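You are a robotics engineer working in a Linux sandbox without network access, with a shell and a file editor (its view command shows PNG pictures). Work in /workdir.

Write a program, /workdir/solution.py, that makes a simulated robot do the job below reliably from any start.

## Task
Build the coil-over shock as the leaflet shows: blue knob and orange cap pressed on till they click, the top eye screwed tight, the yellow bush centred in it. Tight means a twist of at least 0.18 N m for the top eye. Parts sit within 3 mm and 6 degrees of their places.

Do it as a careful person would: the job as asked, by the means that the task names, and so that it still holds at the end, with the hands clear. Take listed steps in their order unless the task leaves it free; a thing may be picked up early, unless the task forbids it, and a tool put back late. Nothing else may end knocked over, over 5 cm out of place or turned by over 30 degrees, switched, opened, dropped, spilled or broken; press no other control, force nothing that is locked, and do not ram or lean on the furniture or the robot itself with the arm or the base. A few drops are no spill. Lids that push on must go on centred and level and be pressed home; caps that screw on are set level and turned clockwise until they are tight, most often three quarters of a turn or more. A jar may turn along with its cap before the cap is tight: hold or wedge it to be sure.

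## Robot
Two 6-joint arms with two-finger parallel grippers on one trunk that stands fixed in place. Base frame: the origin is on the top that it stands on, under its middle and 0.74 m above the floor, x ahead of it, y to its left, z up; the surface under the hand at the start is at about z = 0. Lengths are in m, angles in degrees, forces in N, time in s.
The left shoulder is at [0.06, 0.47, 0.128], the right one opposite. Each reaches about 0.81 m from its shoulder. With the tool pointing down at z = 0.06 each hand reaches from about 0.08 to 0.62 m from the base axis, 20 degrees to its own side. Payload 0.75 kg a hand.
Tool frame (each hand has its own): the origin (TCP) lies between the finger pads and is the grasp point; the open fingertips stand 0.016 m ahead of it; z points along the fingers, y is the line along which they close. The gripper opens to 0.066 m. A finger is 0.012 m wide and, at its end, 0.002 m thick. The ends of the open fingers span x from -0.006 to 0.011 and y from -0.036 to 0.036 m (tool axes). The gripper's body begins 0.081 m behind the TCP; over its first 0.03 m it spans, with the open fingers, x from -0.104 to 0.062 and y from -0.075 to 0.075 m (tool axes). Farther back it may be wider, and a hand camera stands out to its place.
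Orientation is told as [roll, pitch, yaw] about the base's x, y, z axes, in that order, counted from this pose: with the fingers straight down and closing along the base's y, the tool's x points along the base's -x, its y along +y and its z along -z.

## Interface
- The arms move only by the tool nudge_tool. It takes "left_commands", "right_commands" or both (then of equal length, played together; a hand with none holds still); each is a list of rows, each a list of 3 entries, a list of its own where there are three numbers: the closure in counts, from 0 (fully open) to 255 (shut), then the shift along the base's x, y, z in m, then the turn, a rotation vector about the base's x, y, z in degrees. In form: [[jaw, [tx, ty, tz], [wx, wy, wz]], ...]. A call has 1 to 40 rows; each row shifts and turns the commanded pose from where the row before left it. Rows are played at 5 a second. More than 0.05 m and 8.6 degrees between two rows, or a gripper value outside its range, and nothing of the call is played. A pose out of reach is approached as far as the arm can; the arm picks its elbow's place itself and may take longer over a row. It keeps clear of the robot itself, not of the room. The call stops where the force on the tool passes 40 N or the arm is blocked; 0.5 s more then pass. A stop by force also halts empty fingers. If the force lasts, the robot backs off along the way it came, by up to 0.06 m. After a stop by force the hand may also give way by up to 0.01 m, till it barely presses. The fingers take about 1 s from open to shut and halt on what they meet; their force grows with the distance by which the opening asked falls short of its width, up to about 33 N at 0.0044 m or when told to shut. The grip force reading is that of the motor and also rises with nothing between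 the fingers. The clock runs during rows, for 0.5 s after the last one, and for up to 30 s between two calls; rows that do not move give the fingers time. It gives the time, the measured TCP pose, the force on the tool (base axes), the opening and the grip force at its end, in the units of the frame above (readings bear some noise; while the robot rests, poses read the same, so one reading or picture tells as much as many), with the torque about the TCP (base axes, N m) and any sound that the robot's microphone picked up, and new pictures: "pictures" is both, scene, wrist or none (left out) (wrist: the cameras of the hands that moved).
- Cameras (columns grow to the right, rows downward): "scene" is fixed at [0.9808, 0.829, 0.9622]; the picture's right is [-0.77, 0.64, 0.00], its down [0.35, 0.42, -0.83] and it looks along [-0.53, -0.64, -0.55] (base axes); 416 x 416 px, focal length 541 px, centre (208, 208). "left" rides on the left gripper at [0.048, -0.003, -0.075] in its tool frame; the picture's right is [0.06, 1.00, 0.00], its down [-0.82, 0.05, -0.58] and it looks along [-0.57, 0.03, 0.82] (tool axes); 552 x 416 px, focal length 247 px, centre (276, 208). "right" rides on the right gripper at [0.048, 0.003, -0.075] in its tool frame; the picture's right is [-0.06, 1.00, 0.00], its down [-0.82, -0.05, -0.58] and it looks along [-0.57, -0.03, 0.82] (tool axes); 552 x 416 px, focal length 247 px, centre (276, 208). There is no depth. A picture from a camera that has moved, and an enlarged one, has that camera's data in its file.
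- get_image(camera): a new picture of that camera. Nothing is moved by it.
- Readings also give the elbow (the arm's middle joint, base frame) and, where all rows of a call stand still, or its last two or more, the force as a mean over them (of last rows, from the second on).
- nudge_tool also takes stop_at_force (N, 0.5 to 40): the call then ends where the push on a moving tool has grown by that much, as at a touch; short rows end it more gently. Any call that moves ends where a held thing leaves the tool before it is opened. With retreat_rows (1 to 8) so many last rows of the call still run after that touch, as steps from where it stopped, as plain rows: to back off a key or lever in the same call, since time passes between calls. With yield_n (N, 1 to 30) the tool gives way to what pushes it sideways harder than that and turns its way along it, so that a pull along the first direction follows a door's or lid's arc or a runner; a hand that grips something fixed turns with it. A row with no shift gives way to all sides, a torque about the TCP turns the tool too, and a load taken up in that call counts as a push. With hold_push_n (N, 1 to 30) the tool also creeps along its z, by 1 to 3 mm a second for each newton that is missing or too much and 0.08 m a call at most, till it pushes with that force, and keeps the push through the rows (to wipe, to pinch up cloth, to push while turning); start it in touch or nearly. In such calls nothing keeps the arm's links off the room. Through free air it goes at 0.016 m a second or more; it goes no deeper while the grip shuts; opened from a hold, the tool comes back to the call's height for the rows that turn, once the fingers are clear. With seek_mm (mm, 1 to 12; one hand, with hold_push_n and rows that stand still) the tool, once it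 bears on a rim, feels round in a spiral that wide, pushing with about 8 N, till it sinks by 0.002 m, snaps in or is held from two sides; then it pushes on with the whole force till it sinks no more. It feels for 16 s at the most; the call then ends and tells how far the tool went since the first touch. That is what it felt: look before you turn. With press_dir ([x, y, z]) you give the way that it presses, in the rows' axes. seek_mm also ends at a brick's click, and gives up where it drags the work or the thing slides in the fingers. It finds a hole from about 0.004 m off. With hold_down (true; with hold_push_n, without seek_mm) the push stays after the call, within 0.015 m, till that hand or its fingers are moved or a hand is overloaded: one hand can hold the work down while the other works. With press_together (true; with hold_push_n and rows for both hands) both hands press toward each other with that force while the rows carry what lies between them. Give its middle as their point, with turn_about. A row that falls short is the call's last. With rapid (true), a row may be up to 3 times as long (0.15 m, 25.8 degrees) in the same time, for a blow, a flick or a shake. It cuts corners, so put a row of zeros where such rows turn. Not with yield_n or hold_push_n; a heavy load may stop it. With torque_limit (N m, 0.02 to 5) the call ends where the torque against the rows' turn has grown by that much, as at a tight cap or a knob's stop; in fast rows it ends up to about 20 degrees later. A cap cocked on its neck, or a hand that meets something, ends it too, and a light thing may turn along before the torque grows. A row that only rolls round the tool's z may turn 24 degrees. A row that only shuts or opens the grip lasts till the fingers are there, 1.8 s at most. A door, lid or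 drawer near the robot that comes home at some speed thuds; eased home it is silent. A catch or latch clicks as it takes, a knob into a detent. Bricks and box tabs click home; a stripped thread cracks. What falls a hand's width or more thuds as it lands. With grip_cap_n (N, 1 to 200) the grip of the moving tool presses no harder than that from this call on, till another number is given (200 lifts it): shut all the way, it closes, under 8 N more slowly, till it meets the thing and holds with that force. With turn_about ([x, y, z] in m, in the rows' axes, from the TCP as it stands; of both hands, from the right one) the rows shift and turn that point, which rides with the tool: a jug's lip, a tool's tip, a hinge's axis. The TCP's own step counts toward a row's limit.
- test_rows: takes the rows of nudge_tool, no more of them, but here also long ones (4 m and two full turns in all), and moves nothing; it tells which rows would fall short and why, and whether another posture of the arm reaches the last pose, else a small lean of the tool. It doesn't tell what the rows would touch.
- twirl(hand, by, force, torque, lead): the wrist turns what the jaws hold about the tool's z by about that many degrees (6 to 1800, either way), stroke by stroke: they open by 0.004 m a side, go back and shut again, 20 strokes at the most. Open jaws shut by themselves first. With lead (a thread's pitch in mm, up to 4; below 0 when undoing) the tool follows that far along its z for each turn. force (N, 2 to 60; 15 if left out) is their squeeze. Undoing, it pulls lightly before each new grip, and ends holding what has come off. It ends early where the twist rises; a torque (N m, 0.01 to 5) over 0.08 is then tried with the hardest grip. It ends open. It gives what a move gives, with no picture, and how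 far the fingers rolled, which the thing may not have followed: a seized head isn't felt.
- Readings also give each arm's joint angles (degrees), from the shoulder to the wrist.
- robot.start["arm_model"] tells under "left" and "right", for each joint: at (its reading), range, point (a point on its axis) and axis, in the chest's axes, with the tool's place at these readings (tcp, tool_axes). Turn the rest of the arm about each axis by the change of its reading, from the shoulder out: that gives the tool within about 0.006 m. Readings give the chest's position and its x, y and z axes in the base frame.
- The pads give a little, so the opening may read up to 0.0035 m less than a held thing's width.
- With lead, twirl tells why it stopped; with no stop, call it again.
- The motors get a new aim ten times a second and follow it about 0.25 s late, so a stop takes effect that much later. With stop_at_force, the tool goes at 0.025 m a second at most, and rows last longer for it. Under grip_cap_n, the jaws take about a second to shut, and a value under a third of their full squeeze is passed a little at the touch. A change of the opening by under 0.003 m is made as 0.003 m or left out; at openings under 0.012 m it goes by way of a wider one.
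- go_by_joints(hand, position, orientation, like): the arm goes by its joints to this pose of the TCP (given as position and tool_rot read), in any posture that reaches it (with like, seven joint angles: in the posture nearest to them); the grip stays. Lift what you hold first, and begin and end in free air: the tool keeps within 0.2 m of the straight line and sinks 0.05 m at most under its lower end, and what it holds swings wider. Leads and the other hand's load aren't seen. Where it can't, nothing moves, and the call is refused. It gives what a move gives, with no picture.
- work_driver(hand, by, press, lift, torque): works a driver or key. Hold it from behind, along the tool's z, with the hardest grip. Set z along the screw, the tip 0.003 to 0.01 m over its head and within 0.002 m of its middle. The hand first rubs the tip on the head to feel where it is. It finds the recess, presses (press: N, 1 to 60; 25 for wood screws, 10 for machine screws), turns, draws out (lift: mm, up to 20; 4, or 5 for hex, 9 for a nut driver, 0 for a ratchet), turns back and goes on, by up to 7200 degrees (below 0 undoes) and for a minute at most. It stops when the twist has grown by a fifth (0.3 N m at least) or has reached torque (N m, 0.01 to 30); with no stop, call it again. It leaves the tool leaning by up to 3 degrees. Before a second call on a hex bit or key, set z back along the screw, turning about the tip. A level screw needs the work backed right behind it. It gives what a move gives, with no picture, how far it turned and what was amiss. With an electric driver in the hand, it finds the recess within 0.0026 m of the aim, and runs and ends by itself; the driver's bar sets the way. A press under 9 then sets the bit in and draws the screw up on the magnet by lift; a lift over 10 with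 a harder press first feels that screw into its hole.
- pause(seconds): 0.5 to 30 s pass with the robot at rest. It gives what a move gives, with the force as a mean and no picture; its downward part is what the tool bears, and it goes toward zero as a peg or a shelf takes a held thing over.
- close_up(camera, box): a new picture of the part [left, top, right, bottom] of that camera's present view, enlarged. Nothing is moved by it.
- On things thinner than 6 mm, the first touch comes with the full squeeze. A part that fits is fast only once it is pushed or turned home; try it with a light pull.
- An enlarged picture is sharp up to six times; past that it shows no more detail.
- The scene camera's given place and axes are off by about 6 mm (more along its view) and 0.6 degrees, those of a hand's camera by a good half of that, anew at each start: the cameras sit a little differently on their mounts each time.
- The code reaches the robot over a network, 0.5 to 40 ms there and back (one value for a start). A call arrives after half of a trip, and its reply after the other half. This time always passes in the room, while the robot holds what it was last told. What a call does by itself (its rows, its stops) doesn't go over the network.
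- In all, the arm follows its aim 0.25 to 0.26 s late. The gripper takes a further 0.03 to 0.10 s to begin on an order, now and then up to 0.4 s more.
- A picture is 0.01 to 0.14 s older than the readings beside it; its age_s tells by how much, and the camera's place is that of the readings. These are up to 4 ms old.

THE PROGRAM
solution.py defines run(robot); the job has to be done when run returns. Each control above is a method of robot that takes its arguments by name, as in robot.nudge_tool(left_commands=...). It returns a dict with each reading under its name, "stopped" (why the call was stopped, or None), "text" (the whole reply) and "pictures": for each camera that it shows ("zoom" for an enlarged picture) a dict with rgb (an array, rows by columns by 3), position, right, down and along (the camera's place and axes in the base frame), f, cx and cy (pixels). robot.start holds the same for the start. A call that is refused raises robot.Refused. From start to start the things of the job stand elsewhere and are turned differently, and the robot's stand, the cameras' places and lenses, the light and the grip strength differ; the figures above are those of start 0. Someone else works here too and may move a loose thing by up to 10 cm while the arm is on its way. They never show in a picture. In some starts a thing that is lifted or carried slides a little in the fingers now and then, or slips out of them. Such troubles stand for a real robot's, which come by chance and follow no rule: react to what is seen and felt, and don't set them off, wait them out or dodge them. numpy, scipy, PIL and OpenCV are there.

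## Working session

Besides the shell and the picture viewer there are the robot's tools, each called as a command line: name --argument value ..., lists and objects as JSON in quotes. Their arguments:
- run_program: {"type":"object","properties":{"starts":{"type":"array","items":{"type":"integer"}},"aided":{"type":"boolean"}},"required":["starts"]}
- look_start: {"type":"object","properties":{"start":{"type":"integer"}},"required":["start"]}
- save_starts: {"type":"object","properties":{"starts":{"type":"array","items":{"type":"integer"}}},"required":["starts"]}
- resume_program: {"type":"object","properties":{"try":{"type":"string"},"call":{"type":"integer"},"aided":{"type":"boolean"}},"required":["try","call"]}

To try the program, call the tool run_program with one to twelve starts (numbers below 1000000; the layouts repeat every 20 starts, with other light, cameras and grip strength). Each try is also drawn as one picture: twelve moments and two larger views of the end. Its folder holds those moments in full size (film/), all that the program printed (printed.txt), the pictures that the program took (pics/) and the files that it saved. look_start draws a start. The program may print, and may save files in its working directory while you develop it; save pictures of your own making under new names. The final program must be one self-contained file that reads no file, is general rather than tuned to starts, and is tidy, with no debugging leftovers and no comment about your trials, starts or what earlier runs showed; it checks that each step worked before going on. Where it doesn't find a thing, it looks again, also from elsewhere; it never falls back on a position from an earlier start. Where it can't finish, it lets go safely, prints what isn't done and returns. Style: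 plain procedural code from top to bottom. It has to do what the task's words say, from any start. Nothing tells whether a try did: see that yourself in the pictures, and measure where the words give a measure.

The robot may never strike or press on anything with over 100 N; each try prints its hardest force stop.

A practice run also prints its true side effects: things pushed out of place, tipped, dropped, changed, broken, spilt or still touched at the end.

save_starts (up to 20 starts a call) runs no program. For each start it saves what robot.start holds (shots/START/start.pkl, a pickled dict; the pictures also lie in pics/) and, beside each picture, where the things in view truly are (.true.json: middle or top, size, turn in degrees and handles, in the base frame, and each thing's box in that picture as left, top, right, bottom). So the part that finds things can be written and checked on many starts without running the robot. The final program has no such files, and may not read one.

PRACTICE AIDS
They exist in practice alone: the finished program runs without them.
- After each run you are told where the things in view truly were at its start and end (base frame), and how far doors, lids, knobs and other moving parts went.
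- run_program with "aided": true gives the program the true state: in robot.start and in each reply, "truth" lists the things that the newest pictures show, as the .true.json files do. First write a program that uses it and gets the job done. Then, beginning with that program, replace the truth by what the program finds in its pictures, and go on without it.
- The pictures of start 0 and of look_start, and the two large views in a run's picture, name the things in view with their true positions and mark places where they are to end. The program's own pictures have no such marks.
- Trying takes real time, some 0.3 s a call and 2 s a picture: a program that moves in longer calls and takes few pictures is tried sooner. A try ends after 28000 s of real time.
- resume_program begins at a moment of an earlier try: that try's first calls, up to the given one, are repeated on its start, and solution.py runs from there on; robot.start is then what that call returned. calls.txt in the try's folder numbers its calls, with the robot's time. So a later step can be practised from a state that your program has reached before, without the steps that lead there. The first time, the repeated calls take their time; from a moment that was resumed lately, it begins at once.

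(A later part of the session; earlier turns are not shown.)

```bash
cd /workdir && cat src/p2_vision.py
```

```text
# ---------------------------------------------------------------------------------------------
# Fitting shapes to pictures
# ---------------------------------------------------------------------------------------------

HUES = dict(gold=(37, 11, 0.3, 0.5), blue=(-135, 20, 0.25, 0.45), red=(0, 11, 0.35, 0.55),
            orange=(15, 9, 0.3, 0.45), green=(130, 30, 0.2, 0.35))


def project(view, points):
    """Pixels and depths of points."""
    local = apply(inv(view['T']), points)
    depth = local[..., 2]
    return view['centre'] + view['f'] * local[..., :2] / np.maximum(depth, 1e-4)[..., None], depth


def in_picture(view, points, margin=3):
    uv, depth = project(view, points)
    size = np.array(view['rgb'].shape[1::-1]) - 1
    return (depth > 0.02) & (uv > margin).all(-1) & (uv < size - margin).all(-1)


def sample(image, uv):
    where = np.clip(uv, -9, 9999).astype(np.float32).reshape(len(uv), -1, 2)
    values = cv2.remap(image, where[..., 0], where[..., 1], cv2.INTER_LINEAR,
                       borderMode=cv2.BORDER_REPLICATE)
    return values.reshape(uv.shape[:-1] + image.shape[2:])


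def table_colour(view):
    """The table's colour in this picture, which serves as its white."""
    points = grid(np.linspace(0, 0.33, 23), np.linspace(-0.4, 0.4, 55), [0])
    seen = sample(view['rgb'], project(view, points)[0])[in_picture(view, points)]
    red, green, blue = seen.T
    seen = seen[(green > 1.02 * red) & (blue < 1.25 * green) & (green > 70)]
    if len(seen) < 20:
        return view['white']
    return np.median(seen[seen[:, 1] >= np.percentile(seen[:, 1], 30)], 0)


def layer(view, name):
    """A map made from the picture: edge directions, or how well each pixel has a colour."""
    if name in view['layers']:
        return view['layers'][name]
    if name == 'soft':
        out = cv2.GaussianBlur(view['rgb'], (0, 0), 0.7)
    elif name == 'fine':
        level = np.log(cv2.GaussianBlur(view['rgb'], (0, 0), 1.2) + 40)
        gx, gy = cv2.Sobel(level, -1, 1, 0) / 8, cv2.Sobel(level, -1, 0, 1) / 8
        out = np.dstack([(gx * gx - gy * gy).sum(2), (2 * gx * gy).sum(2)])
        out = out / (norm(out)[..., None] + 0.025 ** 2)
    elif name == 'coarse':
        out = 1.5 * cv2.GaussianBlur(layer(view, 'fine'), (0, 0), 3)
    elif name == 'hsv':
        even = (layer(view, 'soft') + 6) / (view['white'] + 6)
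        r, g, b = np.moveaxis(even, 2, 0)
        value = even.max(2)
        out = np.dstack([np.arctan2(3 ** 0.5 * (g - b), 2 * r - g - b) / DEG,
                         (value - even.min(2)) / np.maximum(value, 0.25), value])
    else:
        hue, saturation, value = np.moveaxis(layer(view, 'hsv'), 2, 0)
        if name in HUES:
            middle, half, dull, full = HUES[name]
            out = ramp(abs(wrap(hue - middle, 360)), half + 8, half) * ramp(saturation, dull, full)
        elif name == 'dark':
            out = ramp(value, 0.7, 0.45) * ramp(saturation, 0.55, 0.4)
        else:
            out = ramp(value, 0.5, 0.65) * ramp(saturation, 0.25, 0.15)
    view['layers'][name] = out.astype(np.float32)
    return view['layers'][name]


def cast_lathe(body, eye, rays):
    o, d = apply(inv(body['T']), eye), rays @ body['T'][:3, :3]
    (r0, z0), (r1, z1) = body['profile'].T, np.roll(body['profile'], -1, 0).T
    flat = abs(z1 - z0) < 1e-6
    slope = (r1 - r0) / np.where(flat, 1, z1 - z0)
    radius, growth = r0 + slope * (o[2] - z0), slope * d[:, 2:]
    a = (d[:, :2] ** 2).sum(1, keepdims=True) - growth ** 2
    b = (d[:, :2] @ o[:2])[:, None] - radius * growth
    root = np.sqrt(b * b - a * (o[:2] @ o[:2] - radius ** 2))
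    t = (z0 - o[2]) / d[:, 2:]
    r = np.hypot(o[0] + t * d[:, :1], o[1] + t * d[:, 1:2])
    hits = [np.where(flat & (t > 0) & ((r - r0) * (r - r1) <= 0), t, np.inf)]
    for t in ((-b - root) / a, (-b + root) / a):
        z = o[2] + t * d[:, 2:]
        hit = ~flat & (t > 0) & ((z - z0) * (z - z1) <= 0) & (r0 + r1 > 0)
        hits.append(np.where(hit, t, np.inf))
    return np.hstack(hits).min(1)


def cast_block(body, eye, rays):
    slope = rays @ body['planes'][:, :3].T
    t = -(body['planes'] @ np.r_[eye, 1]) / slope
    enter, leave = np.where(slope < 0, t, 0).max(1), np.where(slope > 0, t, np.inf).min(1)
    return np.where(enter < leave, enter, np.inf)


def cast_wire(body, eye, rays):
    beads = body['wire'] - eye
    along = rays @ beads.T
    inside = body['radius'] ** 2 - ((beads ** 2).sum(1) - along ** 2)
    return np.where(inside > 0, along - np.sqrt(inside), np.inf).min(1)


def cast(shape, eye, rays):
    """How far unit rays go till they meet a shape."""
    reach = np.full(len(rays), np.inf)
    with np.errstate(all='ignore'):
        for body in shape:
            for kind, caster in (('profile', cast_lathe), ('planes', cast_block),
                                 ('wire', cast_wire)):
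                if kind in body:
                    reach = np.minimum(reach, caster(body, eye, rays))
    return reach


def along_line(a, b, step):
    """Rows of point and direction."""
    count = max(1, int(norm(b - a) / step))
    points = a + np.outer((np.arange(count) + 0.5) / count, b - a)
    return np.c_[points, np.tile(unit(b - a), (count, 1))]


def body_edges(body, eye, step):
    """Points and directions on a body's rims and on its outline as seen from the eye."""
    if 'lines' in body:
        return np.vstack([along_line(a, b, step) for a, b in body['lines']])
    if 'wire' in body:
        every = max(1, round(step / norm(body['wire'][1] - body['wire'][0])))
        points, runs = body['wire'][::every], unit(np.gradient(body['wire'], axis=0))[::every]
        aside = unit(np.cross(points - eye, runs)) * body['radius']
        return np.r_[np.c_[points + aside, runs], np.c_[points - aside, runs]]
    o = apply(inv(body['T']), eye)
    rows = []
    for (r0, z0), (r1, z1) in zip(body['profile'], np.roll(body['profile'], -1, 0)):
        if r0 > 0:
            count = max(8, int(2 * np.pi * r0 / step))
            a = heading(o) + (np.arange(count) + 0.5) * 2 * np.pi / count
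            c, s = np.cos(a), np.sin(a)
            rows.append(np.c_[r0 * c, r0 * s, z0 + 0 * a, -s, c, 0 * a])
        if abs(z1 - z0) > step / 2 and r0 + r1 > 0:
            cosine = (r0 + (r1 - r0) / (z1 - z0) * (o[2] - z0)) / max(norm(o[:2]), 1e-6)
            for side in (1, -1) if abs(cosine) < 1 else ():
                R = rz(heading(o) + side * np.arccos(cosine))
                rows.append(along_line(R @ [r0, 0, z0], R @ [r1, 0, z1], step))
    rows = np.vstack(rows)
    return np.c_[apply(body['T'], rows[:, :3]), rows[:, 3:] @ body['T'][:3, :3].T]


def unhidden(view, points):
    """Which points lie in the picture with nothing known in front of them."""
    seen = in_picture(view, points)
    eye = view['T'][:3, 3]
    for shape, T in view['screens']:
        rays = points[seen] - eye
        seen[seen] = cast(shape, apply(inv(T), eye), unit(rays) @ T[:3, :3]) > norm(rays) - MM
    return seen


def visible_edges(view, shape, T, spacing=4.0):
    """The edges of a shape that the view should show, every few pixels, in the shape's frame."""
    eye = apply(inv(T), view['T'][:3, 3])
    step = spacing * max(norm(eye - [0, 0, np.clip(eye[2], 0, 0.1)]), 0.06) / view['f']
    found = [body_edges(body, eye, step) for body in shape]
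    colour = np.repeat([body['colour'] for body in shape], [len(rows) for rows in found])
    points, runs = np.hsplit(np.vstack(found), 2)
    rays = points - eye
    across = np.cross(unit(rays), runs)
    keep = np.flatnonzero(unhidden(view, apply(T, points)) & (norm(across) > 0.15))
    across = unit(across)
    sides = np.array([cast(shape, eye, unit(rays[keep] + s * across[keep])) - norm(rays[keep])
                      for s in (0.2 * MM, -0.2 * MM)])
    across[keep] *= np.where(sides[1] > sides[0], -1, 1)[:, None]
    outline = (sides > 0.1).sum(0) == 1
    chosen = sides.max(0) > -MM
    if outline.any():
        uv = project(view, apply(T, points[keep]))[0]
        chosen &= outline | (norm(uv[:, None] - uv[outline]).min(1) > 0.7 * spacing)
    keep = keep[chosen]
    return dict(points=points[keep], runs=runs[keep], across=across[keep],
                outline=outline[chosen], colour=colour[keep])


def picture_edges(view, edges, T):
    """Pixels and outward normals of edges, and how they move along these with the pose."""
    points = apply(T, edges['points'])
    uv, depth = project(view, points)
    run, out = [project(view, apply(T, edges['points'] + 0.1 * MM * edges[key]))[0] - uv
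                for key in ('runs', 'across')]
    normals = unit(run[:, ::-1] * [-1, 1])
    normals *= np.sign((out * normals).sum(1))[:, None]
    slope = np.c_[normals * view['f'], -(normals * (uv - view['centre'])).sum(1)] / depth[:, None]
    slope = slope @ view['T'][:3, :3].T
    return uv, normals, np.c_[slope, np.cross(points - T[:3, 3], slope)]


def support(view, edges, normals, uv, level):
    """How well each of several sets of pixels lies on edges of the right direction and colour."""
    nx, ny = normals.T
    score = np.maximum((sample(layer(view, level), uv) * np.c_[nx ** 2 - ny ** 2, 2 * nx * ny])
                       .sum(-1), 0)
    for colour in set(edges['colour'][edges['outline']]) - {''}:
        k = edges['outline'] & (edges['colour'] == colour)
        out = (4 if level == 'coarse' else 2) * normals[k]
        tint = layer(view, colour)
        score[:, k] += 0.7 * sample(tint, uv[:, k] - out) - 0.5 * sample(tint, uv[:, k] + out)
    weights = 1.0 + edges['outline']
    return score @ weights / weights.sum()


def nearby_steps(view, uv, normals, reach=6):
    """Offsets and strengths of the colour steps along each normal."""
    offsets = np.arange(-reach - 2, reach + 3.0)
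    line = uv[:, None] + offsets[:, None] * normals[:, None]
    aside = 1.5 * normals[:, None, ::-1] * [1, -1]
    colours = sum(sample(layer(view, 'soft'), line + k * aside) for k in (-1, 0, 1)) / 3
    rise = norm(colours[:, 2:] - colours[:, :-2])
    a, b, c = rise[:, :-2], rise[:, 1:-1], rise[:, 2:]
    contrast = (b / (colours[:, 2:-2].mean(2) + 40)) ** 2
    peak = np.clip(0.5 * (a - c) / np.minimum(a - 2 * b + c, -1e-6), -0.5, 0.5)
    return offsets[2:-2] + peak, np.where((b > a) & (b >= c), contrast / (contrast + 0.01), 0)


def best_peaks(scores, count):
    scores = scores.astype(np.float32)
    peaks = np.argwhere(scores == cv2.dilate(scores, np.ones((5, 5))))
    return tuple(peaks[np.argsort(-scores[tuple(peaks.T)])[:count]].T)


def rough_fits(view, shape, T0, cov, count):
    """Likely poses within the spread: slide the shape over the picture, then sample around."""
    edges = visible_edges(view, shape, T0, 6.0)
    if len(edges['points']) < 10:
        return []
    some = RNG.permutation(len(edges['points']))[:160]
    edges = {key: values[some] for key, values in edges.items()}
    uv, normals, J = picture_edges(view, edges, T0)
    prior = np.linalg.inv(cov)
    reach = np.clip(3 * np.percentile((J @ cov * J).sum(1), 80) ** 0.5, 4, 120)
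    steps = np.arange(-reach, reach + 1, max(2, reach / 25))
    slides = np.stack(np.meshgrid(steps, steps), -1)
    changes = slides @ np.linalg.solve(J.T @ J + 100 * prior, J.T @ normals).T
    scores = support(view, edges, normals, uv + slides.reshape(-1, 1, 2), 'coarse')
    scores = scores.reshape(slides.shape[:2]) - 0.004 * (changes @ prior * changes).sum(-1)
    arms = edges['points'] @ T0[:3, :3].T
    found = []
    for mean in changes[best_peaks(scores, count)]:
        scatter = np.linalg.inv(prior + J.T @ J / len(J) / 100)
        for level in 3 * ['coarse'] + 4 * ['fine']:
            tried = np.r_[[mean], mean + RNG.normal(size=(300, 6)) @ np.linalg.cholesky(scatter).T]
            points = arms @ rot(-tried[:, 3:]) + (T0[:3, 3] + tried[:, :3])[:, None]
            score = support(view, edges, normals, project(view, points)[0], level)
            best = tried[np.argsort(0.004 * (tried @ prior * tried).sum(1) - score)[:20]]
            mean, scatter = (best[0] + best.mean(0)) / 2, 0.25 * scatter + 0.75 * np.cov(best.T)
        found.append(nudged(T0, mean))
    return found


def fine_fit(view, shape, T, T0, cov):
    """Draw the shape's edges onto the nearest colour steps."""
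    prior = np.linalg.inv(cov)
    for widths in ((2, 1.7, 1.4, 1.2, 1.2), (1.2, 1, 0.8, 0.8, 0.8, 0.8)):
        edges = visible_edges(view, shape, T)
        if len(edges['points']) < 10:
            return None
        uv, normals, J = picture_edges(view, edges, T)
        offsets, strength = nearby_steps(view, uv, normals)
        weights = 1.0 + edges['outline']
        back, change = gap(T0, T), np.zeros(6)
        for width in widths:
            pull = strength * np.exp(-0.5 * ((offsets - (J @ change)[:, None]) / width) ** 2)
            trust = weights / (pull.sum(1) + 0.15) / (12.5 * width ** 2)
            info = J.T * (trust * pull.sum(1)) @ J
            change = np.linalg.solve(info + prior,
                                     J.T @ (trust * (pull * offsets).sum(1)) + prior @ back)
        T = nudged(T, change)
    hits = (strength * np.exp(-0.5 * (offsets - (J @ change)[:, None]) ** 2)).max(1)
    score = hits @ weights / weights.sum()
    surprise = (change - back) @ prior @ (change - back)
    uv = project(view, apply(T, edges['points']))[0]
    rank = score + 0.5 * support(view, edges, normals, uv[None], 'fine')[0] - 0.005 * surprise
    return dict(T=T, info=info, score=score, rank=rank, surprise=surprise, count=len(hits))


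def best_of(fits):
    return max((f for f in fits if f), key=lambda f: f['rank'], default=None)


def fit(view, shape, T0, cov, tries=2):
    """The pose of a shape that is expected at T0 with this covariance, or None."""
    starts = [T0] + (rough_fits(view, shape, T0, cov, tries) if tries else [])
    return best_of(fine_fit(view, shape, T, T0, cov) for T in starts)
```

```bash
cd /workdir && cat src/p3_model.py src/p4_motion.py
```

```text
# ---------------------------------------------------------------------------------------------
# The arms' geometry and its errors
# ---------------------------------------------------------------------------------------------

HANDS = ('left', 'right')
SHOULDER = dict(left=np.array([0.06, 0.47, 0.128]), right=np.array([0.06, -0.47, 0.128]))
JOINT_SIGN = dict(left=np.array([-1, 1, 1, -1, 1, -1]), right=np.ones(6))
UPPER_ARM, FOREARM, WRIST_TO_TCP = np.array([0.06, 0, 0.3]), 0.3, 0.1997
JOINT_LOW = np.array([-170, -95, 16, -110, -100, -165]) * DEG
JOINT_HIGH = np.array([170, 66, 168, 110, 123, 165]) * DEG
STIFFNESS = np.array([43, 265, 227, 78, 37, 10.4])
TOOL_AT_ZERO = np.diag([-1.0, 1, -1])

# The errors that are estimated: for each arm its joints' zeros, its base's shift and lean, the
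# give of elbow and wrist, and the camera's mount; then the scene camera; then the jig's place.
ARM_ERRORS = np.r_[np.array([1, 0.5, 1, 3, 1.5, 2.5]) * DEG, np.array([4, 4, 2]) * MM,
                   0.4 * DEG, 0.4 * DEG, 0.6 * DEG, 0.2 * DEG, 3 * [3.5 * MM], 3 * [0.3 * DEG]]
ERRORS = np.r_[ARM_ERRORS, ARM_ERRORS, 3 * [7 * MM], 3 * [0.6 * DEG], 0.015, 0.015, 3 * DEG]
SLOT = dict(left=slice(0, 19), right=slice(19, 38), scene=slice(38, 44), jig=slice(44, 47))


def chain(hand, q):
    """The tool's nominal pose, and a point on each joint's axis and that axis."""
    waist = rz(q[0])
    upper = waist @ ry(q[1])
    fore = upper @ ry(q[2])
    wrist = fore @ rz(q[3]) @ ry(q[4])
    shoulder = SHOULDER[hand]
    elbow = shoulder + upper @ UPPER_ARM
    centre = elbow + FOREARM * fore[:, 2]
    T = pose(wrist @ rz(q[5]), centre + WRIST_TO_TCP * wrist[:, 2])
    axes = np.array([UP, upper[:, 1], fore[:, 1], fore[:, 2], wrist[:, 1], wrist[:, 2]])
    return T, np.array([shoulder, shoulder, elbow, centre, centre, centre]), axes


def jacobian(hand, q):
    T, points, axes = chain(hand, q)
    return np.r_[np.cross(axes, T[:3, 3] - points).T, axes.T]


def levers(q):
    """How far the upper arm, the forearm and the hand each reach out sideways."""
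    pitch = q[1] + q[2]
    hand = np.sin(pitch) * np.cos(q[4]) + np.cos(pitch) * np.sin(q[4]) * np.cos(q[3])
    return np.array([(ry(q[1]) @ UPPER_ARM)[0], FOREARM * np.sin(pitch), WRIST_TO_TCP * hand])


def base_error(hand, x):
    errors = x[SLOT[hand]]
    R = rot(np.r_[errors[9:11], 0])
    return pose(R, SHOULDER[hand] + errors[6:9] - R @ SHOULDER[hand])


def tool_pose(hand, q, x):
    """The tool's true pose at these joint readings, given the errors x."""
    errors = x[SLOT[hand]]
    _, fore, tool = levers(q) / [1, FOREARM, WRIST_TO_TCP]
    give = np.array([0, 0, errors[11] * (fore + 0.35 * tool - 1.1), 0, errors[12] * tool, 0])
    return base_error(hand, x) @ chain(hand, q + errors[:6] + give)[0]


def jig_pose(x):
    along, aside, yaw = x[SLOT['jig']]
    return pose(rz(yaw), [along, aside, 0])


def converge(hand, T, q, forward, slack=8 * DEG):
    """Joints near q that bring forward(q) to T; the wrist doesn't swing for a slight turn."""
    weights = np.r_[3 * [1 / (0.1 * MM)], 3 * [1 / (0.2 * DEG)]]
    seed = q
    for _ in range(4):
        A = np.r_[jacobian(hand, q) * weights[:, None], np.eye(6) / slack]
        b = np.r_[gap(T, forward(q)) * weights, (seed - q) / slack]
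        q = q + np.linalg.lstsq(A, b, rcond=None)[0]
    return q


def posture(hand, T, x):
    """Joint readings for a true pose, with the elbow up and the forearm little rolled, or None."""
    T = inv(base_error(hand, x)) @ T
    centre = T[:3, 3] - WRIST_TO_TCP * T[:3, 2] - SHOULDER[hand]
    out, upper, kink = norm(centre[:2]), norm(UPPER_ARM), np.arctan2(UPPER_ARM[0], UPPER_ARM[2])
    cosine = (centre @ centre - upper ** 2 - FOREARM ** 2) / (2 * upper * FOREARM)
    if abs(cosine) > 1 or out < 0.06:
        return None
    bend = np.arccos(cosine)
    rise = np.arctan2(out, centre[2]) - np.arctan2(FOREARM * np.sin(bend), upper + FOREARM * cosine)
    R = (rz(heading(centre)) @ ry(rise + bend)).T @ T[:3, :3]
    roll = wrap(heading(R[:, 2]), np.pi) if norm(R[:2, 2]) > 0.03 else 0.0
    R = rz(roll).T @ R
    pitch = np.arctan2(R[0, 2], R[2, 2])
    q = np.array([heading(centre), rise - kink, bend + kink, roll, pitch,
                  heading((ry(pitch).T @ R)[:, 0])]) - x[SLOT[hand]][:6]
    return q if (q > JOINT_LOW).all() and (q < JOINT_HIGH).all() else None


def camera_pose(view, x):
    """The true pose of the camera that took a picture, given the errors x."""
    camera = view['camera']
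    mount = x[SLOT[camera]][-6:]
    T = view['given'] @ pose(rot(mount[3:]), mount[:3])
    if camera == 'scene':
        return T
    return tool_pose(camera, view['q'], x) @ inv(chain(camera, view['q'])[0]) @ T


def sight(w, view, shape, where, slack, tries=2):
    """Fit a shape that should lie at where(x), give or take the slack and the model's doubt."""
    x = w['x']
    view['T'] = camera_pose(view, x)
    T0, J = where(x), np.zeros((6, len(x)))
    for i in np.r_[SLOT[view['camera']], SLOT['jig']]:
        other = x + 1e-5 * np.eye(len(x))[i]
        J[:, i] = gap(view['T'] @ inv(camera_pose(view, other)) @ where(other), T0) / 1e-5
    cov = J @ w['doubt'] @ J.T + slack
    found = fit(view, shape, T0, cov, tries)
    return found and dict(found, expected=T0, J=J, cov=cov, local=inv(view['T']) @ found['T'])


def learn(w, view, found):
    """Correct the errors by a sighting, and give the thing's true pose."""
    prior = np.linalg.inv(found['cov'])
    gain = w['doubt'] @ found['J'].T @ prior
    w['x'] = w['x'] + gain @ gap(found['T'], found['expected'])
    w['doubt'] = w['doubt'] - gain @ (found['cov'] - np.linalg.inv(found['info'] + prior)) @ gain.T
    if view['camera'] in HANDS:
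        drifting = np.r_[SLOT[view['camera']]][:11]
        w['doubt'][drifting, drifting] += (0.02 * ERRORS[drifting]) ** 2
    view['T'] = camera_pose(view, w['x'])
    return view['T'] @ found['local']
# ---------------------------------------------------------------------------------------------
# Moving the soft arms, and looking
# ---------------------------------------------------------------------------------------------

OPEN = 66 * MM


def call(w, control, **arguments):
    """Use one of the robot's controls and keep its readings."""
    reply = getattr(w['robot'], control)(**arguments)
    take_readings(w, reply)
    note_reply(w, control, arguments, reply)
    return reply


def take_readings(w, reply):
    w['clicks'] += 'click' in reply.get('text', '').lower()
    for hand in HANDS:
        if hand + '_joint angles' in reply:
            R = Rotation.from_euler('xyz', reply[hand + '_tool_rot'], degrees=True).as_matrix()
            T = pose(R @ TOOL_AT_ZERO, reply[hand + '_position'])
            q = np.delete(reply[hand + '_joint angles'], 2) * JOINT_SIGN[hand] * DEG
            w[hand]['q'] = converge(hand, T, q, lambda j: chain(hand, j)[0], 0.06 * DEG)
            w[hand]['width'] = reply[hand + '_width']


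def tool(w, hand):
    return tool_pose(hand, w[hand]['q'], w['x'])


def joints_for(w, hand, T, near):
    return converge(hand, T, near, lambda q: tool_pose(hand, q, w['x']))


def sag(q):
    """How far the joints hang below their command."""
    weights = np.array([[0, 0, 0], [3.3, 2.7, 0.4], [0, 1.15, 0.6], [0, 0, 0], [0, 0, 1.95],
                        [0, 0, 0]])
    return weights @ levers(q) * DEG


def friction(q):
    """How far the joints trail their command."""
    return np.array([0.12, 0.42, 0.5, 0.1, 0.25, 0.1]) * DEG + [0, 0.47 * abs(sag(q)[1]), 0, 0, 0, 0]


def between(hand, start, end, step=0.03):
    """Joint waypoints after start, up to end, close enough to each other to be rows."""
    count = 1
    while True:
        path = np.linspace(start, end, count + 1)
        poses = [chain(hand, q)[0] for q in path]
        steps = np.array([gap(a, b) for a, b in zip(poses[1:], poses)])
        worst = max(norm(steps[:, :3]).max() / step, norm(steps[:, 3:]).max() / (7 * DEG))
        if worst <= 1:
            return list(path[1:])
        count = int(count * worst) + 1


def play(w, hand, commands, **options):
    """Send joint commands as rows. False if the robot stopped short of them."""
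    arm = w[hand]
    rows = []
    for command in commands:
        for q in between(hand, arm['command'], command, 0.048):
            step = gap(chain(hand, q)[0], chain(hand, arm['command'])[0])
            rows.append([arm['jaw'], step[:3].tolist(), (step[3:] / DEG).tolist()])
            arm['command'] = q
    for first in range(0, len(rows), 40):
        reply = call(w, 'nudge_tool', **{hand + '_commands': rows[first:first + 40]}, **options)
        if reply['stopped']:
            arm['command'], arm['in step'] = arm['q'] - sag(arm['q']), False
            return False
    return True


def get_in_step(w, hand):
    """In free air, make the robot's commanded pose a known one again."""
    arm = w[hand]
    q = arm['q'] - sag(arm['q'])
    T = chain(hand, q)[0]
    angles = Rotation.from_matrix(T[:3, :3] @ TOOL_AT_ZERO).as_euler('xyz', degrees=True)
    call(w, 'go_by_joints', hand=hand, position=T[:3, 3].tolist(), orientation=angles.tolist(),
         like=np.insert(q * JOINT_SIGN[hand] / DEG, 2, 0).tolist())
    arm['command'], arm['in step'], arm['bias'] = q, True, np.zeros(6)


def follow(w, hand, path, push=np.zeros(6)):
    """Lead the joints along a path, ahead of their sag and friction, building up a push."""
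    arm = w[hand]
    commands, way = [], np.zeros(6)
    for i, (before, q) in enumerate(zip([arm['q']] + path, path)):
        way = np.clip(way + (q - before) / (0.15 * DEG), -1, 1)
        bend = jacobian(hand, q).T @ push / STIFFNESS * (i + 1) / len(path)
        commands.append(q - sag(q) - arm['bias'] + friction(q) * way + bend)
    return play(w, hand, commands + commands[-1:])


def line_to(w, hand, T, step):
    """Joint waypoints that take the tool straight to T."""
    start = tool(w, hand)
    change = gap(T, start)
    count = int(max(norm(change[:3]) / step, norm(change[3:]) / (4 * DEG))) + 1
    path = [w[hand]['q']]
    for i in range(count):
        path.append(joints_for(w, hand, nudged(start, change * (i + 1) / count), path[-1]))
    return path[1:]


def slide(w, hand, T, step=0.012, push=np.zeros(6)):
    return follow(w, hand, line_to(w, hand, T, step), push)


def settle(w, hand, T, tolerance=MM, tries=6):
    """Bring the tool to T through free air, correcting till it is there."""
    arm = w[hand]
    for _ in range(tries):
        miss = gap(T, tool(w, hand))
        if norm(miss[:3] * [1, 1, 0.7]) < tolerance and norm(miss[3:]) < 1.2 * DEG:
            break
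        path = line_to(w, hand, T, 0.012)
        follow(w, hand, path)
        short = (arm['q'] - path[-1]) * [0.3, 0.5, 0.5, 0, 0.3, 0]
        arm['bias'] = np.clip(arm['bias'] + short, -0.8 * DEG, 0.8 * DEG)
    note('settle', _, gap(T, tool(w, hand)) * [1e3, 1e3, 1e3, 57, 57, 57], arm['bias'] / DEG)
    return gap(T, tool(w, hand))


def set_jaws(w, hand, width):
    """Open or shut the fingers, the arm standing still; gives the opening reached."""
    w[hand]['jaw'] = int(np.clip(255 * (1 - width / OPEN), 0, 255))
    play(w, hand, 5 * [w[hand]['command']])
    return w[hand]['width']


def look(w, camera, at=None, radius=0.05):
    """A new picture, enlarged about a point if one is given, with what is known to block it."""
    picture = None
    if at is not None:
        whole = w['views'][camera]
        if camera in HANDS:
            given = chain(camera, w[camera]['q'])[0] @ inv(chain(camera, whole['q'])[0])
            whole = dict(whole, given=given @ whole['given'], q=w[camera]['q'])
        uv, depth = project(dict(whole, T=camera_pose(whole, w['x'])), np.asarray(at))
        size = np.array(whole['rgb'].shape[1::-1])
        half = size / 2 * np.clip(2 * radius * whole['f'] / max(depth, 0.02) / size[1], 0.17, 1)
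        middle = np.clip(uv, half, size - half)
        box = np.r_[middle - half, middle + half].round().tolist()
        picture = call(w, 'close_up', camera=camera, box=box)['pictures']['zoom']
    else:
        picture = call(w, 'get_image', camera=camera)['pictures'][camera]
    return make_view(w, camera, picture, whole=at is None)


def make_view(w, camera, picture, whole=True):
    left, _, right = np.linalg.svd(np.c_[picture['right'], picture['down'], picture['along']])
    view = dict(camera=camera, given=pose(left @ right, picture['position']), f=picture['f'],
                centre=np.array([picture['cx'], picture['cy']]) - 0.5, layers={}, screens=[],
                rgb=picture['rgb'].astype(np.float32), white=w['white'][camera])
    if camera in HANDS:
        view['q'], view['width'] = w[camera]['q'], w[camera]['width']
    refresh(w, view)
    if whole:
        w['views'][camera] = view
        view['white'] = w['white'][camera] = table_colour(view)
    return view


def refresh(w, view, screens=()):
    """Bring a view's camera pose up to date, and note what blocks its sight."""
    view['T'], view['screens'] = camera_pose(view, w['x']), list(screens)
    if view['camera'] in HANDS:
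        T = tool_pose(view['camera'], view['q'], w['x'])
        finger = pose(place=[0, view['width'] / 2, 0])
        view['screens'] += [(FINGER_SOLIDS, T @ finger), (FINGER_SOLIDS, T @ MIRROR @ finger)]
    return view
```

```bash
cd /workdir && cat src/p6_find.py src/p9_run.py; nproc; free -g
```

```text
# ---------------------------------------------------------------------------------------------
# Finding the jig and the parts
# ---------------------------------------------------------------------------------------------

def jig_by_colours(view):
    """The jig's place and yaw, roughly: a dark plate with brass bolts, blue jaws, a gold flask."""
    around = np.r_[grid(np.linspace(-55, 151, 8), [-67, 67], [0]),
                   grid([-60, 156], np.linspace(-50, 50, 4), [0])]
    cues = [('dark', grid(np.linspace(-25, 120, 6), [-44, 44], [10]), 1),
            ('dark', grid([-37, 133], [-20, 0, 20], [10]), 0.5),
            ('dark', grid([0], [0], np.linspace(100, 150, 4)), 0.5),
            ('gold', grid([85], [-10, 0, 10], np.linspace(65, 110, 4)), 1),
            ('gold', grid([-36, 132], [-44, 44], [13]), 1),
            ('blue', grid([-12, 12], [-18, 18], [22, 37]), 1), ('table', around, 1)]
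    places = grid(np.arange(0.08, 0.3, 0.003), np.arange(-0.18, 0.18, 0.003), [0])
    found = []
    for yaw in (90 * DEG, -90 * DEG):
        score = 0
        for colour, points, weight in cues:
            uv = project(view, places[:, None] + MM * points @ rz(yaw).T)[0]
            score = score + weight * sample(layer(view, colour), uv).mean(1)
        found.append((score.max(), [*places[score.argmax(), :2], yaw]))
    return max(found)[1]


def sight_jig(w, view, tries=2, screens=()):
    """Correct the model by the jig as this view shows it. False if it doesn't show it well."""
    found = sight(w, refresh(w, view, screens), JIG, jig_pose, spread(0.25, 0.08), tries)
    good = bool(found) and found['score'] > 0.55 and found['surprise'] < 40 and found['count'] > 50
    show(w, view, 'jig', JIG, found, good)
    if good:
        learn(w, view, found)
    return good


def sight_fingers(w, view):
    """Correct the camera's mount by where it shows the fingers."""
    view['screens'] = []
    found = sight(w, view, finger_outline(view['width']),
                  lambda x: tool_pose(view['camera'], view['q'], x), spread(0.3, 0.3))
    show(w, view, 'fingers', finger_outline(view['width']), found, found and found['score'] > 0.6)
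    if found and found['score'] > 0.6 and found['surprise'] < 25:
        learn(w, view, found)


def calibrate(w, views):
    """Fit the model to the first views, the clearest first. Gives the views that agreed."""
    def clarity(view):
        found = sight(w, refresh(w, view), JIG, jig_pose, spread(0.25, 0.08), 4)
        return found['rank'] + 0.05 * np.log(found['count']) if found else 0

    views = sorted(views, key=clarity, reverse=True)
    agreed = []
    for tries in (4, 1):
        w['doubt'] = np.diag(ERRORS ** 2)
        for view in views:
            if view['camera'] in HANDS:
                sight_fingers(w, view)
        agreed = [view for view in views if sight_jig(w, view, tries)]
    return agreed


def survey(w):
    """Look over the table with every camera, and fit the model to what they show."""
    for hand in HANDS:
        get_in_step(w, hand)
        park(w, hand)
    scene = look(w, 'scene')
    w['x'][SLOT['jig']] = jig_by_colours(scene)
    views = [scene, look(w, 'scene', apply(jig_pose(w['x']), [0.04, 0, 0.12]), 0.2)]
    sight_jig(w, views[1], 4)
    w['near'], w['far'] = HANDS if np.sin(w['x'][SLOT['jig']][2]) < 0 else HANDS[::-1]
    for hand in HANDS:
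        towards = heading(jig_pose(w['x'])[:3, 3] - SHOULDER[hand])
        inward = np.sign(towards)
        for swing, out, height, tilt, roll in SURVEY_POSES:
            turn = towards + inward * swing * DEG
            place = SHOULDER[hand] * [1, 1, 0] + rz(turn) @ [out, 0, height]
            T = pose(facing(turn, tilt * DEG) @ rz(inward * roll * DEG), place)
            follow(w, hand, between(hand, w[hand]['q'], posture(hand, T, w['x']), 0.04))
            views.append(look(w, hand))
        park(w, hand)
    return views


SURVEY_POSES = [(-30, 0.22, 0.3, -12, 20), (-20, 0.36, 0.31, 5, -25), (0, 0.3, 0.31, 35, 0),
                (8, 0.33, 0.31, 5, 30), (0, 0.2, 0.3, -15, 0)]


def facing(azimuth, tilt):
    """The tool's orientation with its fingers tilted from straight down towards an azimuth."""
    return rz(azimuth) @ ry(np.pi - tilt)


def park(w, hand):
    T = pose(facing(0, 0), SHOULDER[hand] * [1, 1, 0] + [0.24, 0, 0.32])
    follow(w, hand, between(hand, w[hand]['q'], posture(hand, T, w['x']), 0.04))
def new_state(robot):
    w = dict(robot=robot, x=np.zeros(len(ERRORS)), doubt=np.diag(ERRORS ** 2), views={}, clicks=0,
             white={camera: np.array([150.0, 168, 175]) for camera in HANDS + ('scene',)})
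    for hand in HANDS:
        w[hand] = dict(jaw=0, bias=np.zeros(6), held=None)
    take_readings(w, robot.start)
    return w


def run(robot):
    import pickle
    w = new_state(robot)
    views = survey(w)
    x0 = w['x'].copy()
    agreed = calibrate(w, views)
    note('agreed', len(agreed), 'of', len(views), w['x'][SLOT['jig']])
    for v in views: v['layers'] = {}; v['rgb'] = v['rgb'].astype(np.uint8)
    pickle.dump(dict(views=views, x0=x0, w={k: v for k, v in w.items() if k != 'robot'}), open('survey.pkl', 'wb'))
    hand = w['near']
    for r, z, t in ((0.3, 0.3, 30), (0.45, 0.3, 45), (0.4, 0.2, 45), (0.3, 0.15, 45), (0.3, 0.15, 0), (0.5, 0.3, 30)):
        az = -np.sign(SHOULDER[hand][1]) * 20 * DEG * 0
        T = pose(facing(az, t * DEG), SHOULDER[hand] * [1, 1, 0] + rz(az) @ [r, 0, z])
        follow(w, hand, between(hand, w[hand]['q'], posture(hand, shifted(T, [0, 0, .02]), w['x']), 0.04))
        settle(w, hand, T)
        settle(w, hand, shifted(T, [0.001, 0.002, 0]))
        slide(w, hand, shifted(T, [0.001, 0.002, -0.02]), 0.004)
        note('slid', gap(shifted(T, [0.001, 0.002, -0.02]), tool(w, hand)) * [1e3, 1e3, 1e3, 57, 57, 57])
2
               total        used        free      shared  buff/cache   available
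Mem:               3           0           3           0           0           3
Swap:              0           0           0
```

View /workdir/start0/pics/000_scene.png

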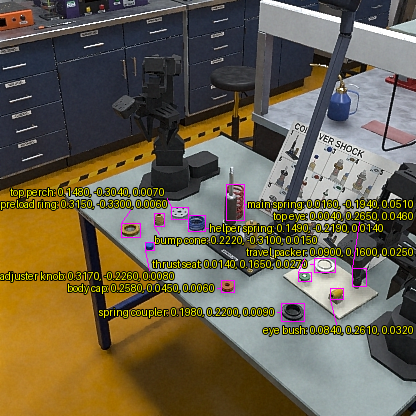

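```bash
cd /workdir; ls runs/013_start3 runs/013_start3/see runs/013_start3/pics; cat runs/013_start3/calls.txt | head -50; cat shots/3/pics/*scene.true.json | head -60
```

```text
runs/013_start3:
calls.txt
film
film.png
pics
printed.txt
see
solution.py
survey.pkl

runs/013_start3/pics:
000_left.json
000_left.png
000_right.json
000_right.png
000_scene.json
000_scene.png
005_scene.json
005_scene.png
006_zoom.json
006_zoom.png
008_left.json
008_left.png
011_left.json
011_left.png
013_left.json
013_left.png
015_left.json
015_left.png
018_left.json
018_left.png
022_right.json
022_right.png
024_right.json
024_right.png
026_right.json
026_right.png
029_right.json
029_right.png
031_right.json
031_right.png

runs/013_start3/see:
001_jig.jpg
012_jig.jpg
013_jig.jpg
014_jig.jpg
015_jig.jpg
016_jig.jpg
017_jig.jpg
018_jig.jpg
019_jig.jpg
020_jig.jpg
021_jig.jpg
022_jig.jpg
023_jig.jpg
034_jig.jpg
035_jig.jpg
036_jig.jpg
037_jig.jpg
038_jig.jpg
039_jig.jpg
040_jig.jpg
041_jig.jpg
042_jig.jpg
043_jig.jpg
044_jig.jpg
045_jig.jpg
1 0.8 s go_by_joints
2 3.1 s nudge_tool
3 3.8 s go_by_joints
4 4.8 s nudge_tool
5 4.8 s get_image
6 4.9 s close_up
7 7.1 s nudge_tool
8 7.1 s get_image
9 9.8 s nudge_tool
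10 9.9 s get_image
11 11.6 s nudge_tool
12 11.7 s get_image
13 13.8 s nudge_tool
14 13.8 s get_image
15 15.6 s nudge_tool
16 15.6 s get_image
17 18.8 s nudge_tool
18 20.7 s nudge_tool
19 20.8 s get_image
20 23.5 s nudge_tool
21 23.6 s get_image
22 25.3 s nudge_tool
23 25.3 s get_image
24 27.5 s nudge_tool
25 27.5 s get_image
26 29.3 s nudge_tool
27 29.3 s get_image
28 32.6 s nudge_tool
29 40.4 s nudge_tool
30 41.5 s nudge_tool
31 42.5 s nudge_tool
32 44.2 s nudge_tool
33 45.8 s nudge_tool
34 46.9 s nudge_tool
35 47.9 s nudge_tool
36 48.8 s nudge_tool
37 49.8 s nudge_tool
38 50.7 s nudge_tool
39 52.6 s nudge_tool
40 54.0 s nudge_tool
41 55.1 s nudge_tool
42 56.1 s nudge_tool
43 57.0 s nudge_tool
44 59.0 s nudge_tool
45 60.3 s nudge_tool
46 61.5 s nudge_tool
47 62.4 s nudge_tool
48 63.4 s nudge_tool
49 64.3 s nudge_tool
50 65.3 s nudge_tool
{"time_s": 0.0, "things": [{"name": "preload ring", "centre": [0.166, 0.216, 0.006], "size": [0.056, 0.056, 0.012], "yaw": -54.0, "tilt": 0, "foot_top_z": [0.0, 0.012], "box": [157, 167, 178, 186]}, {"name": "thrust seat", "centre": [0.25, -0.12, 0.027], "size": [0.055, 0.055, 0.009], "yaw": -81.0, "tilt": 0, "foot_top_z": [0.022, 0.031], "box": [268, 230, 291, 251]}, {"name": "helper spring", "centre": [0.275, 0.116, 0.014], "size": [0.052, 0.052, 0.028], "yaw": -81.0, "tilt": 0, "foot_top_z": [0.0, 0.028], "box": [214, 167, 234, 187]}, {"name": "spring coupler", "centre": [0.003, -0.236, 0.009], "size": [0.055, 0.055, 0.018], "yaw": -123.0, "tilt": 0, "foot_top_z": [0.0, 0.018], "box": [219, 330, 246, 357]}, {"name": "travel packer", "centre": [0.175, -0.132, 0.025], "size": [0.031, 0.031, 0.005], "yaw": -81.0, "tilt": 0, "foot_top_z": [0.022, 0.027], "box": [253, 255, 267, 268]}, {"name": "bump cone", "centre": [0.19, 0.418, 0.015],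 "size": [0.031, 0.031, 0.03], "yaw": -126.0, "tilt": 0, "foot_top_z": [0.0, 0.03], "box": [127, 121, 138, 134]}, {"name": "main spring", "centre": [0.303, 0.266, 0.051], "size": [0.055, 0.055, 0.102], "yaw": -96.0, "tilt": 0, "foot_top_z": [0.0, 0.102], "box": [186, 110, 207, 148]}, {"name": "top perch", "centre": [0.164, 0.316, 0.007], "size": [0.055, 0.055, 0.013], "yaw": -104.0, "tilt": 0, "foot_top_z": [0.0, 0.013], "box": [135, 145, 156, 162]}, {"name": "eye bush", "centre": [0.202, -0.229, 0.032], "size": [0.02, 0.032, 0.02], "yaw": -81.0, "tilt": 6, "foot_top_z": [0.021, 0.043], "box": [291, 275, 306, 291]}, {"name": "body cap", "centre": [0.028, -0.133, 0.006], "size": [0.034, 0.034, 0.012], "yaw": -94.0, "tilt": 0, "foot_top_z": [0.0, 0.012], "box": [203, 294, 218, 310]}, {"name": "top eye", "centre": [0.281, -0.216, 0.046], "size": [0.032, 0.022, 0.047], "yaw": -81.0, "tilt": 0, "foot_top_z": [0.022, 0.069], "box": [312, 247, 329, 266]}, {"name": "adjuster knob", "centre": [0.071, 0.182, 0.008], "size": [0.024, 0.024, 0.015], "yaw": -115.0, "tilt": 0, "foot_top_z": [0.0, 0.015], "box": [140, 197, 150, 208]}, {"name": "leaflet", "centre": [0.48, 0.054, 0.133], "size": [0.42, 0.193, 0.265], "yaw": -95.0, "tilt": 0, "foot_top_z": [0.0, 0.265], "box": [223, 28, 398, 227]}, {"name": "spring board", "centre": [0.228, -0.174, 0.014], "size": [0.2, 0.15, 0.027], "yaw": -81.0, "tilt": 0, "foot_top_z": [0.0, 0.027], "box": [235, 221, 341, 314]}]}
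```

```bash
cd /workdir && cat tmp/mont.py && cat tmp/plot.py | head -40 && python3 tmp/mont.py tmp/a.png 4 0.9 runs/013_start3/pics/006_zoom.png runs/013_start3/pics/0{08,11,13,15,18}_left.png runs/013_start3/pics/0{22,24,26,29,31}_right.png runs/013_start3/pics/005_scene.png
```

```text
import sys
from PIL import Image, ImageDraw
def mont(files,out,cols=2,scale=2):
    ims=[Image.open(f).convert('RGB') for f in files]
    w=int(max(i.width for i in ims)*scale);h=int(max(i.height for i in ims)*scale)
    rows=(len(ims)+cols-1)//cols
    M=Image.new('RGB',(w*cols,h*rows))
    for k,i in enumerate(ims):
        a=i.resize((int(i.width*scale),int(i.height*scale)),Image.LANCZOS)
        ImageDraw.Draw(a).text((3,3),files[k].split('/')[-1],fill='red')
        M.paste(a,((k%cols)*w,(k//cols)*h))
    M.save(out)
if __name__=='__main__':
    mont(sys.argv[4:],sys.argv[1],int(sys.argv[2]),float(sys.argv[3]))
import numpy as np, cv2
COL=[(220,0,0),(0,150,0),(0,0,255),(200,150,0),(200,0,200),(0,170,170),(0,0,0),(120,120,120)]
def plot(Y,title='',w=1100,h=300,X=None):
    Y=np.array(Y,float).reshape(len(Y),-1); im=np.full((h,w,3),255,np.uint8); lo,hi=np.nanmin(Y),np.nanmax(Y); X=np.arange(len(Y)) if X is None else np.array(X)
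    fy=lambda y:int(h-10-(y-lo)/(hi-lo+1e-9)*(h-20)); fx=lambda x:int(50+(x-X.min())/(np.ptp(X)+1e-9)*(w-60))
    st=10**np.floor(np.log10((hi-lo)/2+1e-9)); st*=0.5 if (hi-lo)/st<5 else 1
    for y in np.arange(np.ceil(lo/st)*st,hi,st): cv2.line(im,(50,fy(y)),(w,fy(y)),(220,220,220)); cv2.putText(im,'%.3g'%round(y,6),(2,fy(y)+4),0,.4,(0,0,0))
    for j in range(Y.shape[1]):
        P=[(fx(x),fy(y)) for x,y in zip(X,Y[:,j]) if np.isfinite(y)]; cv2.polylines(im,[np.array(P)],False,COL[j%8],1,cv2.LINE_AA)
        for p in P: cv2.circle(im,p,2,COL[j%8],-1)
        cv2.putText(im,str(j+1),(w-130+15*j,15),0,.5,COL[j%8])
    cv2.putText(im,title,(60,15),0,.5,(0,0,0)); return im
def save(ims,f='/workdir/tmp/a.png'): cv2.imwrite(f,np.vstack(ims)[...,::-1])
```

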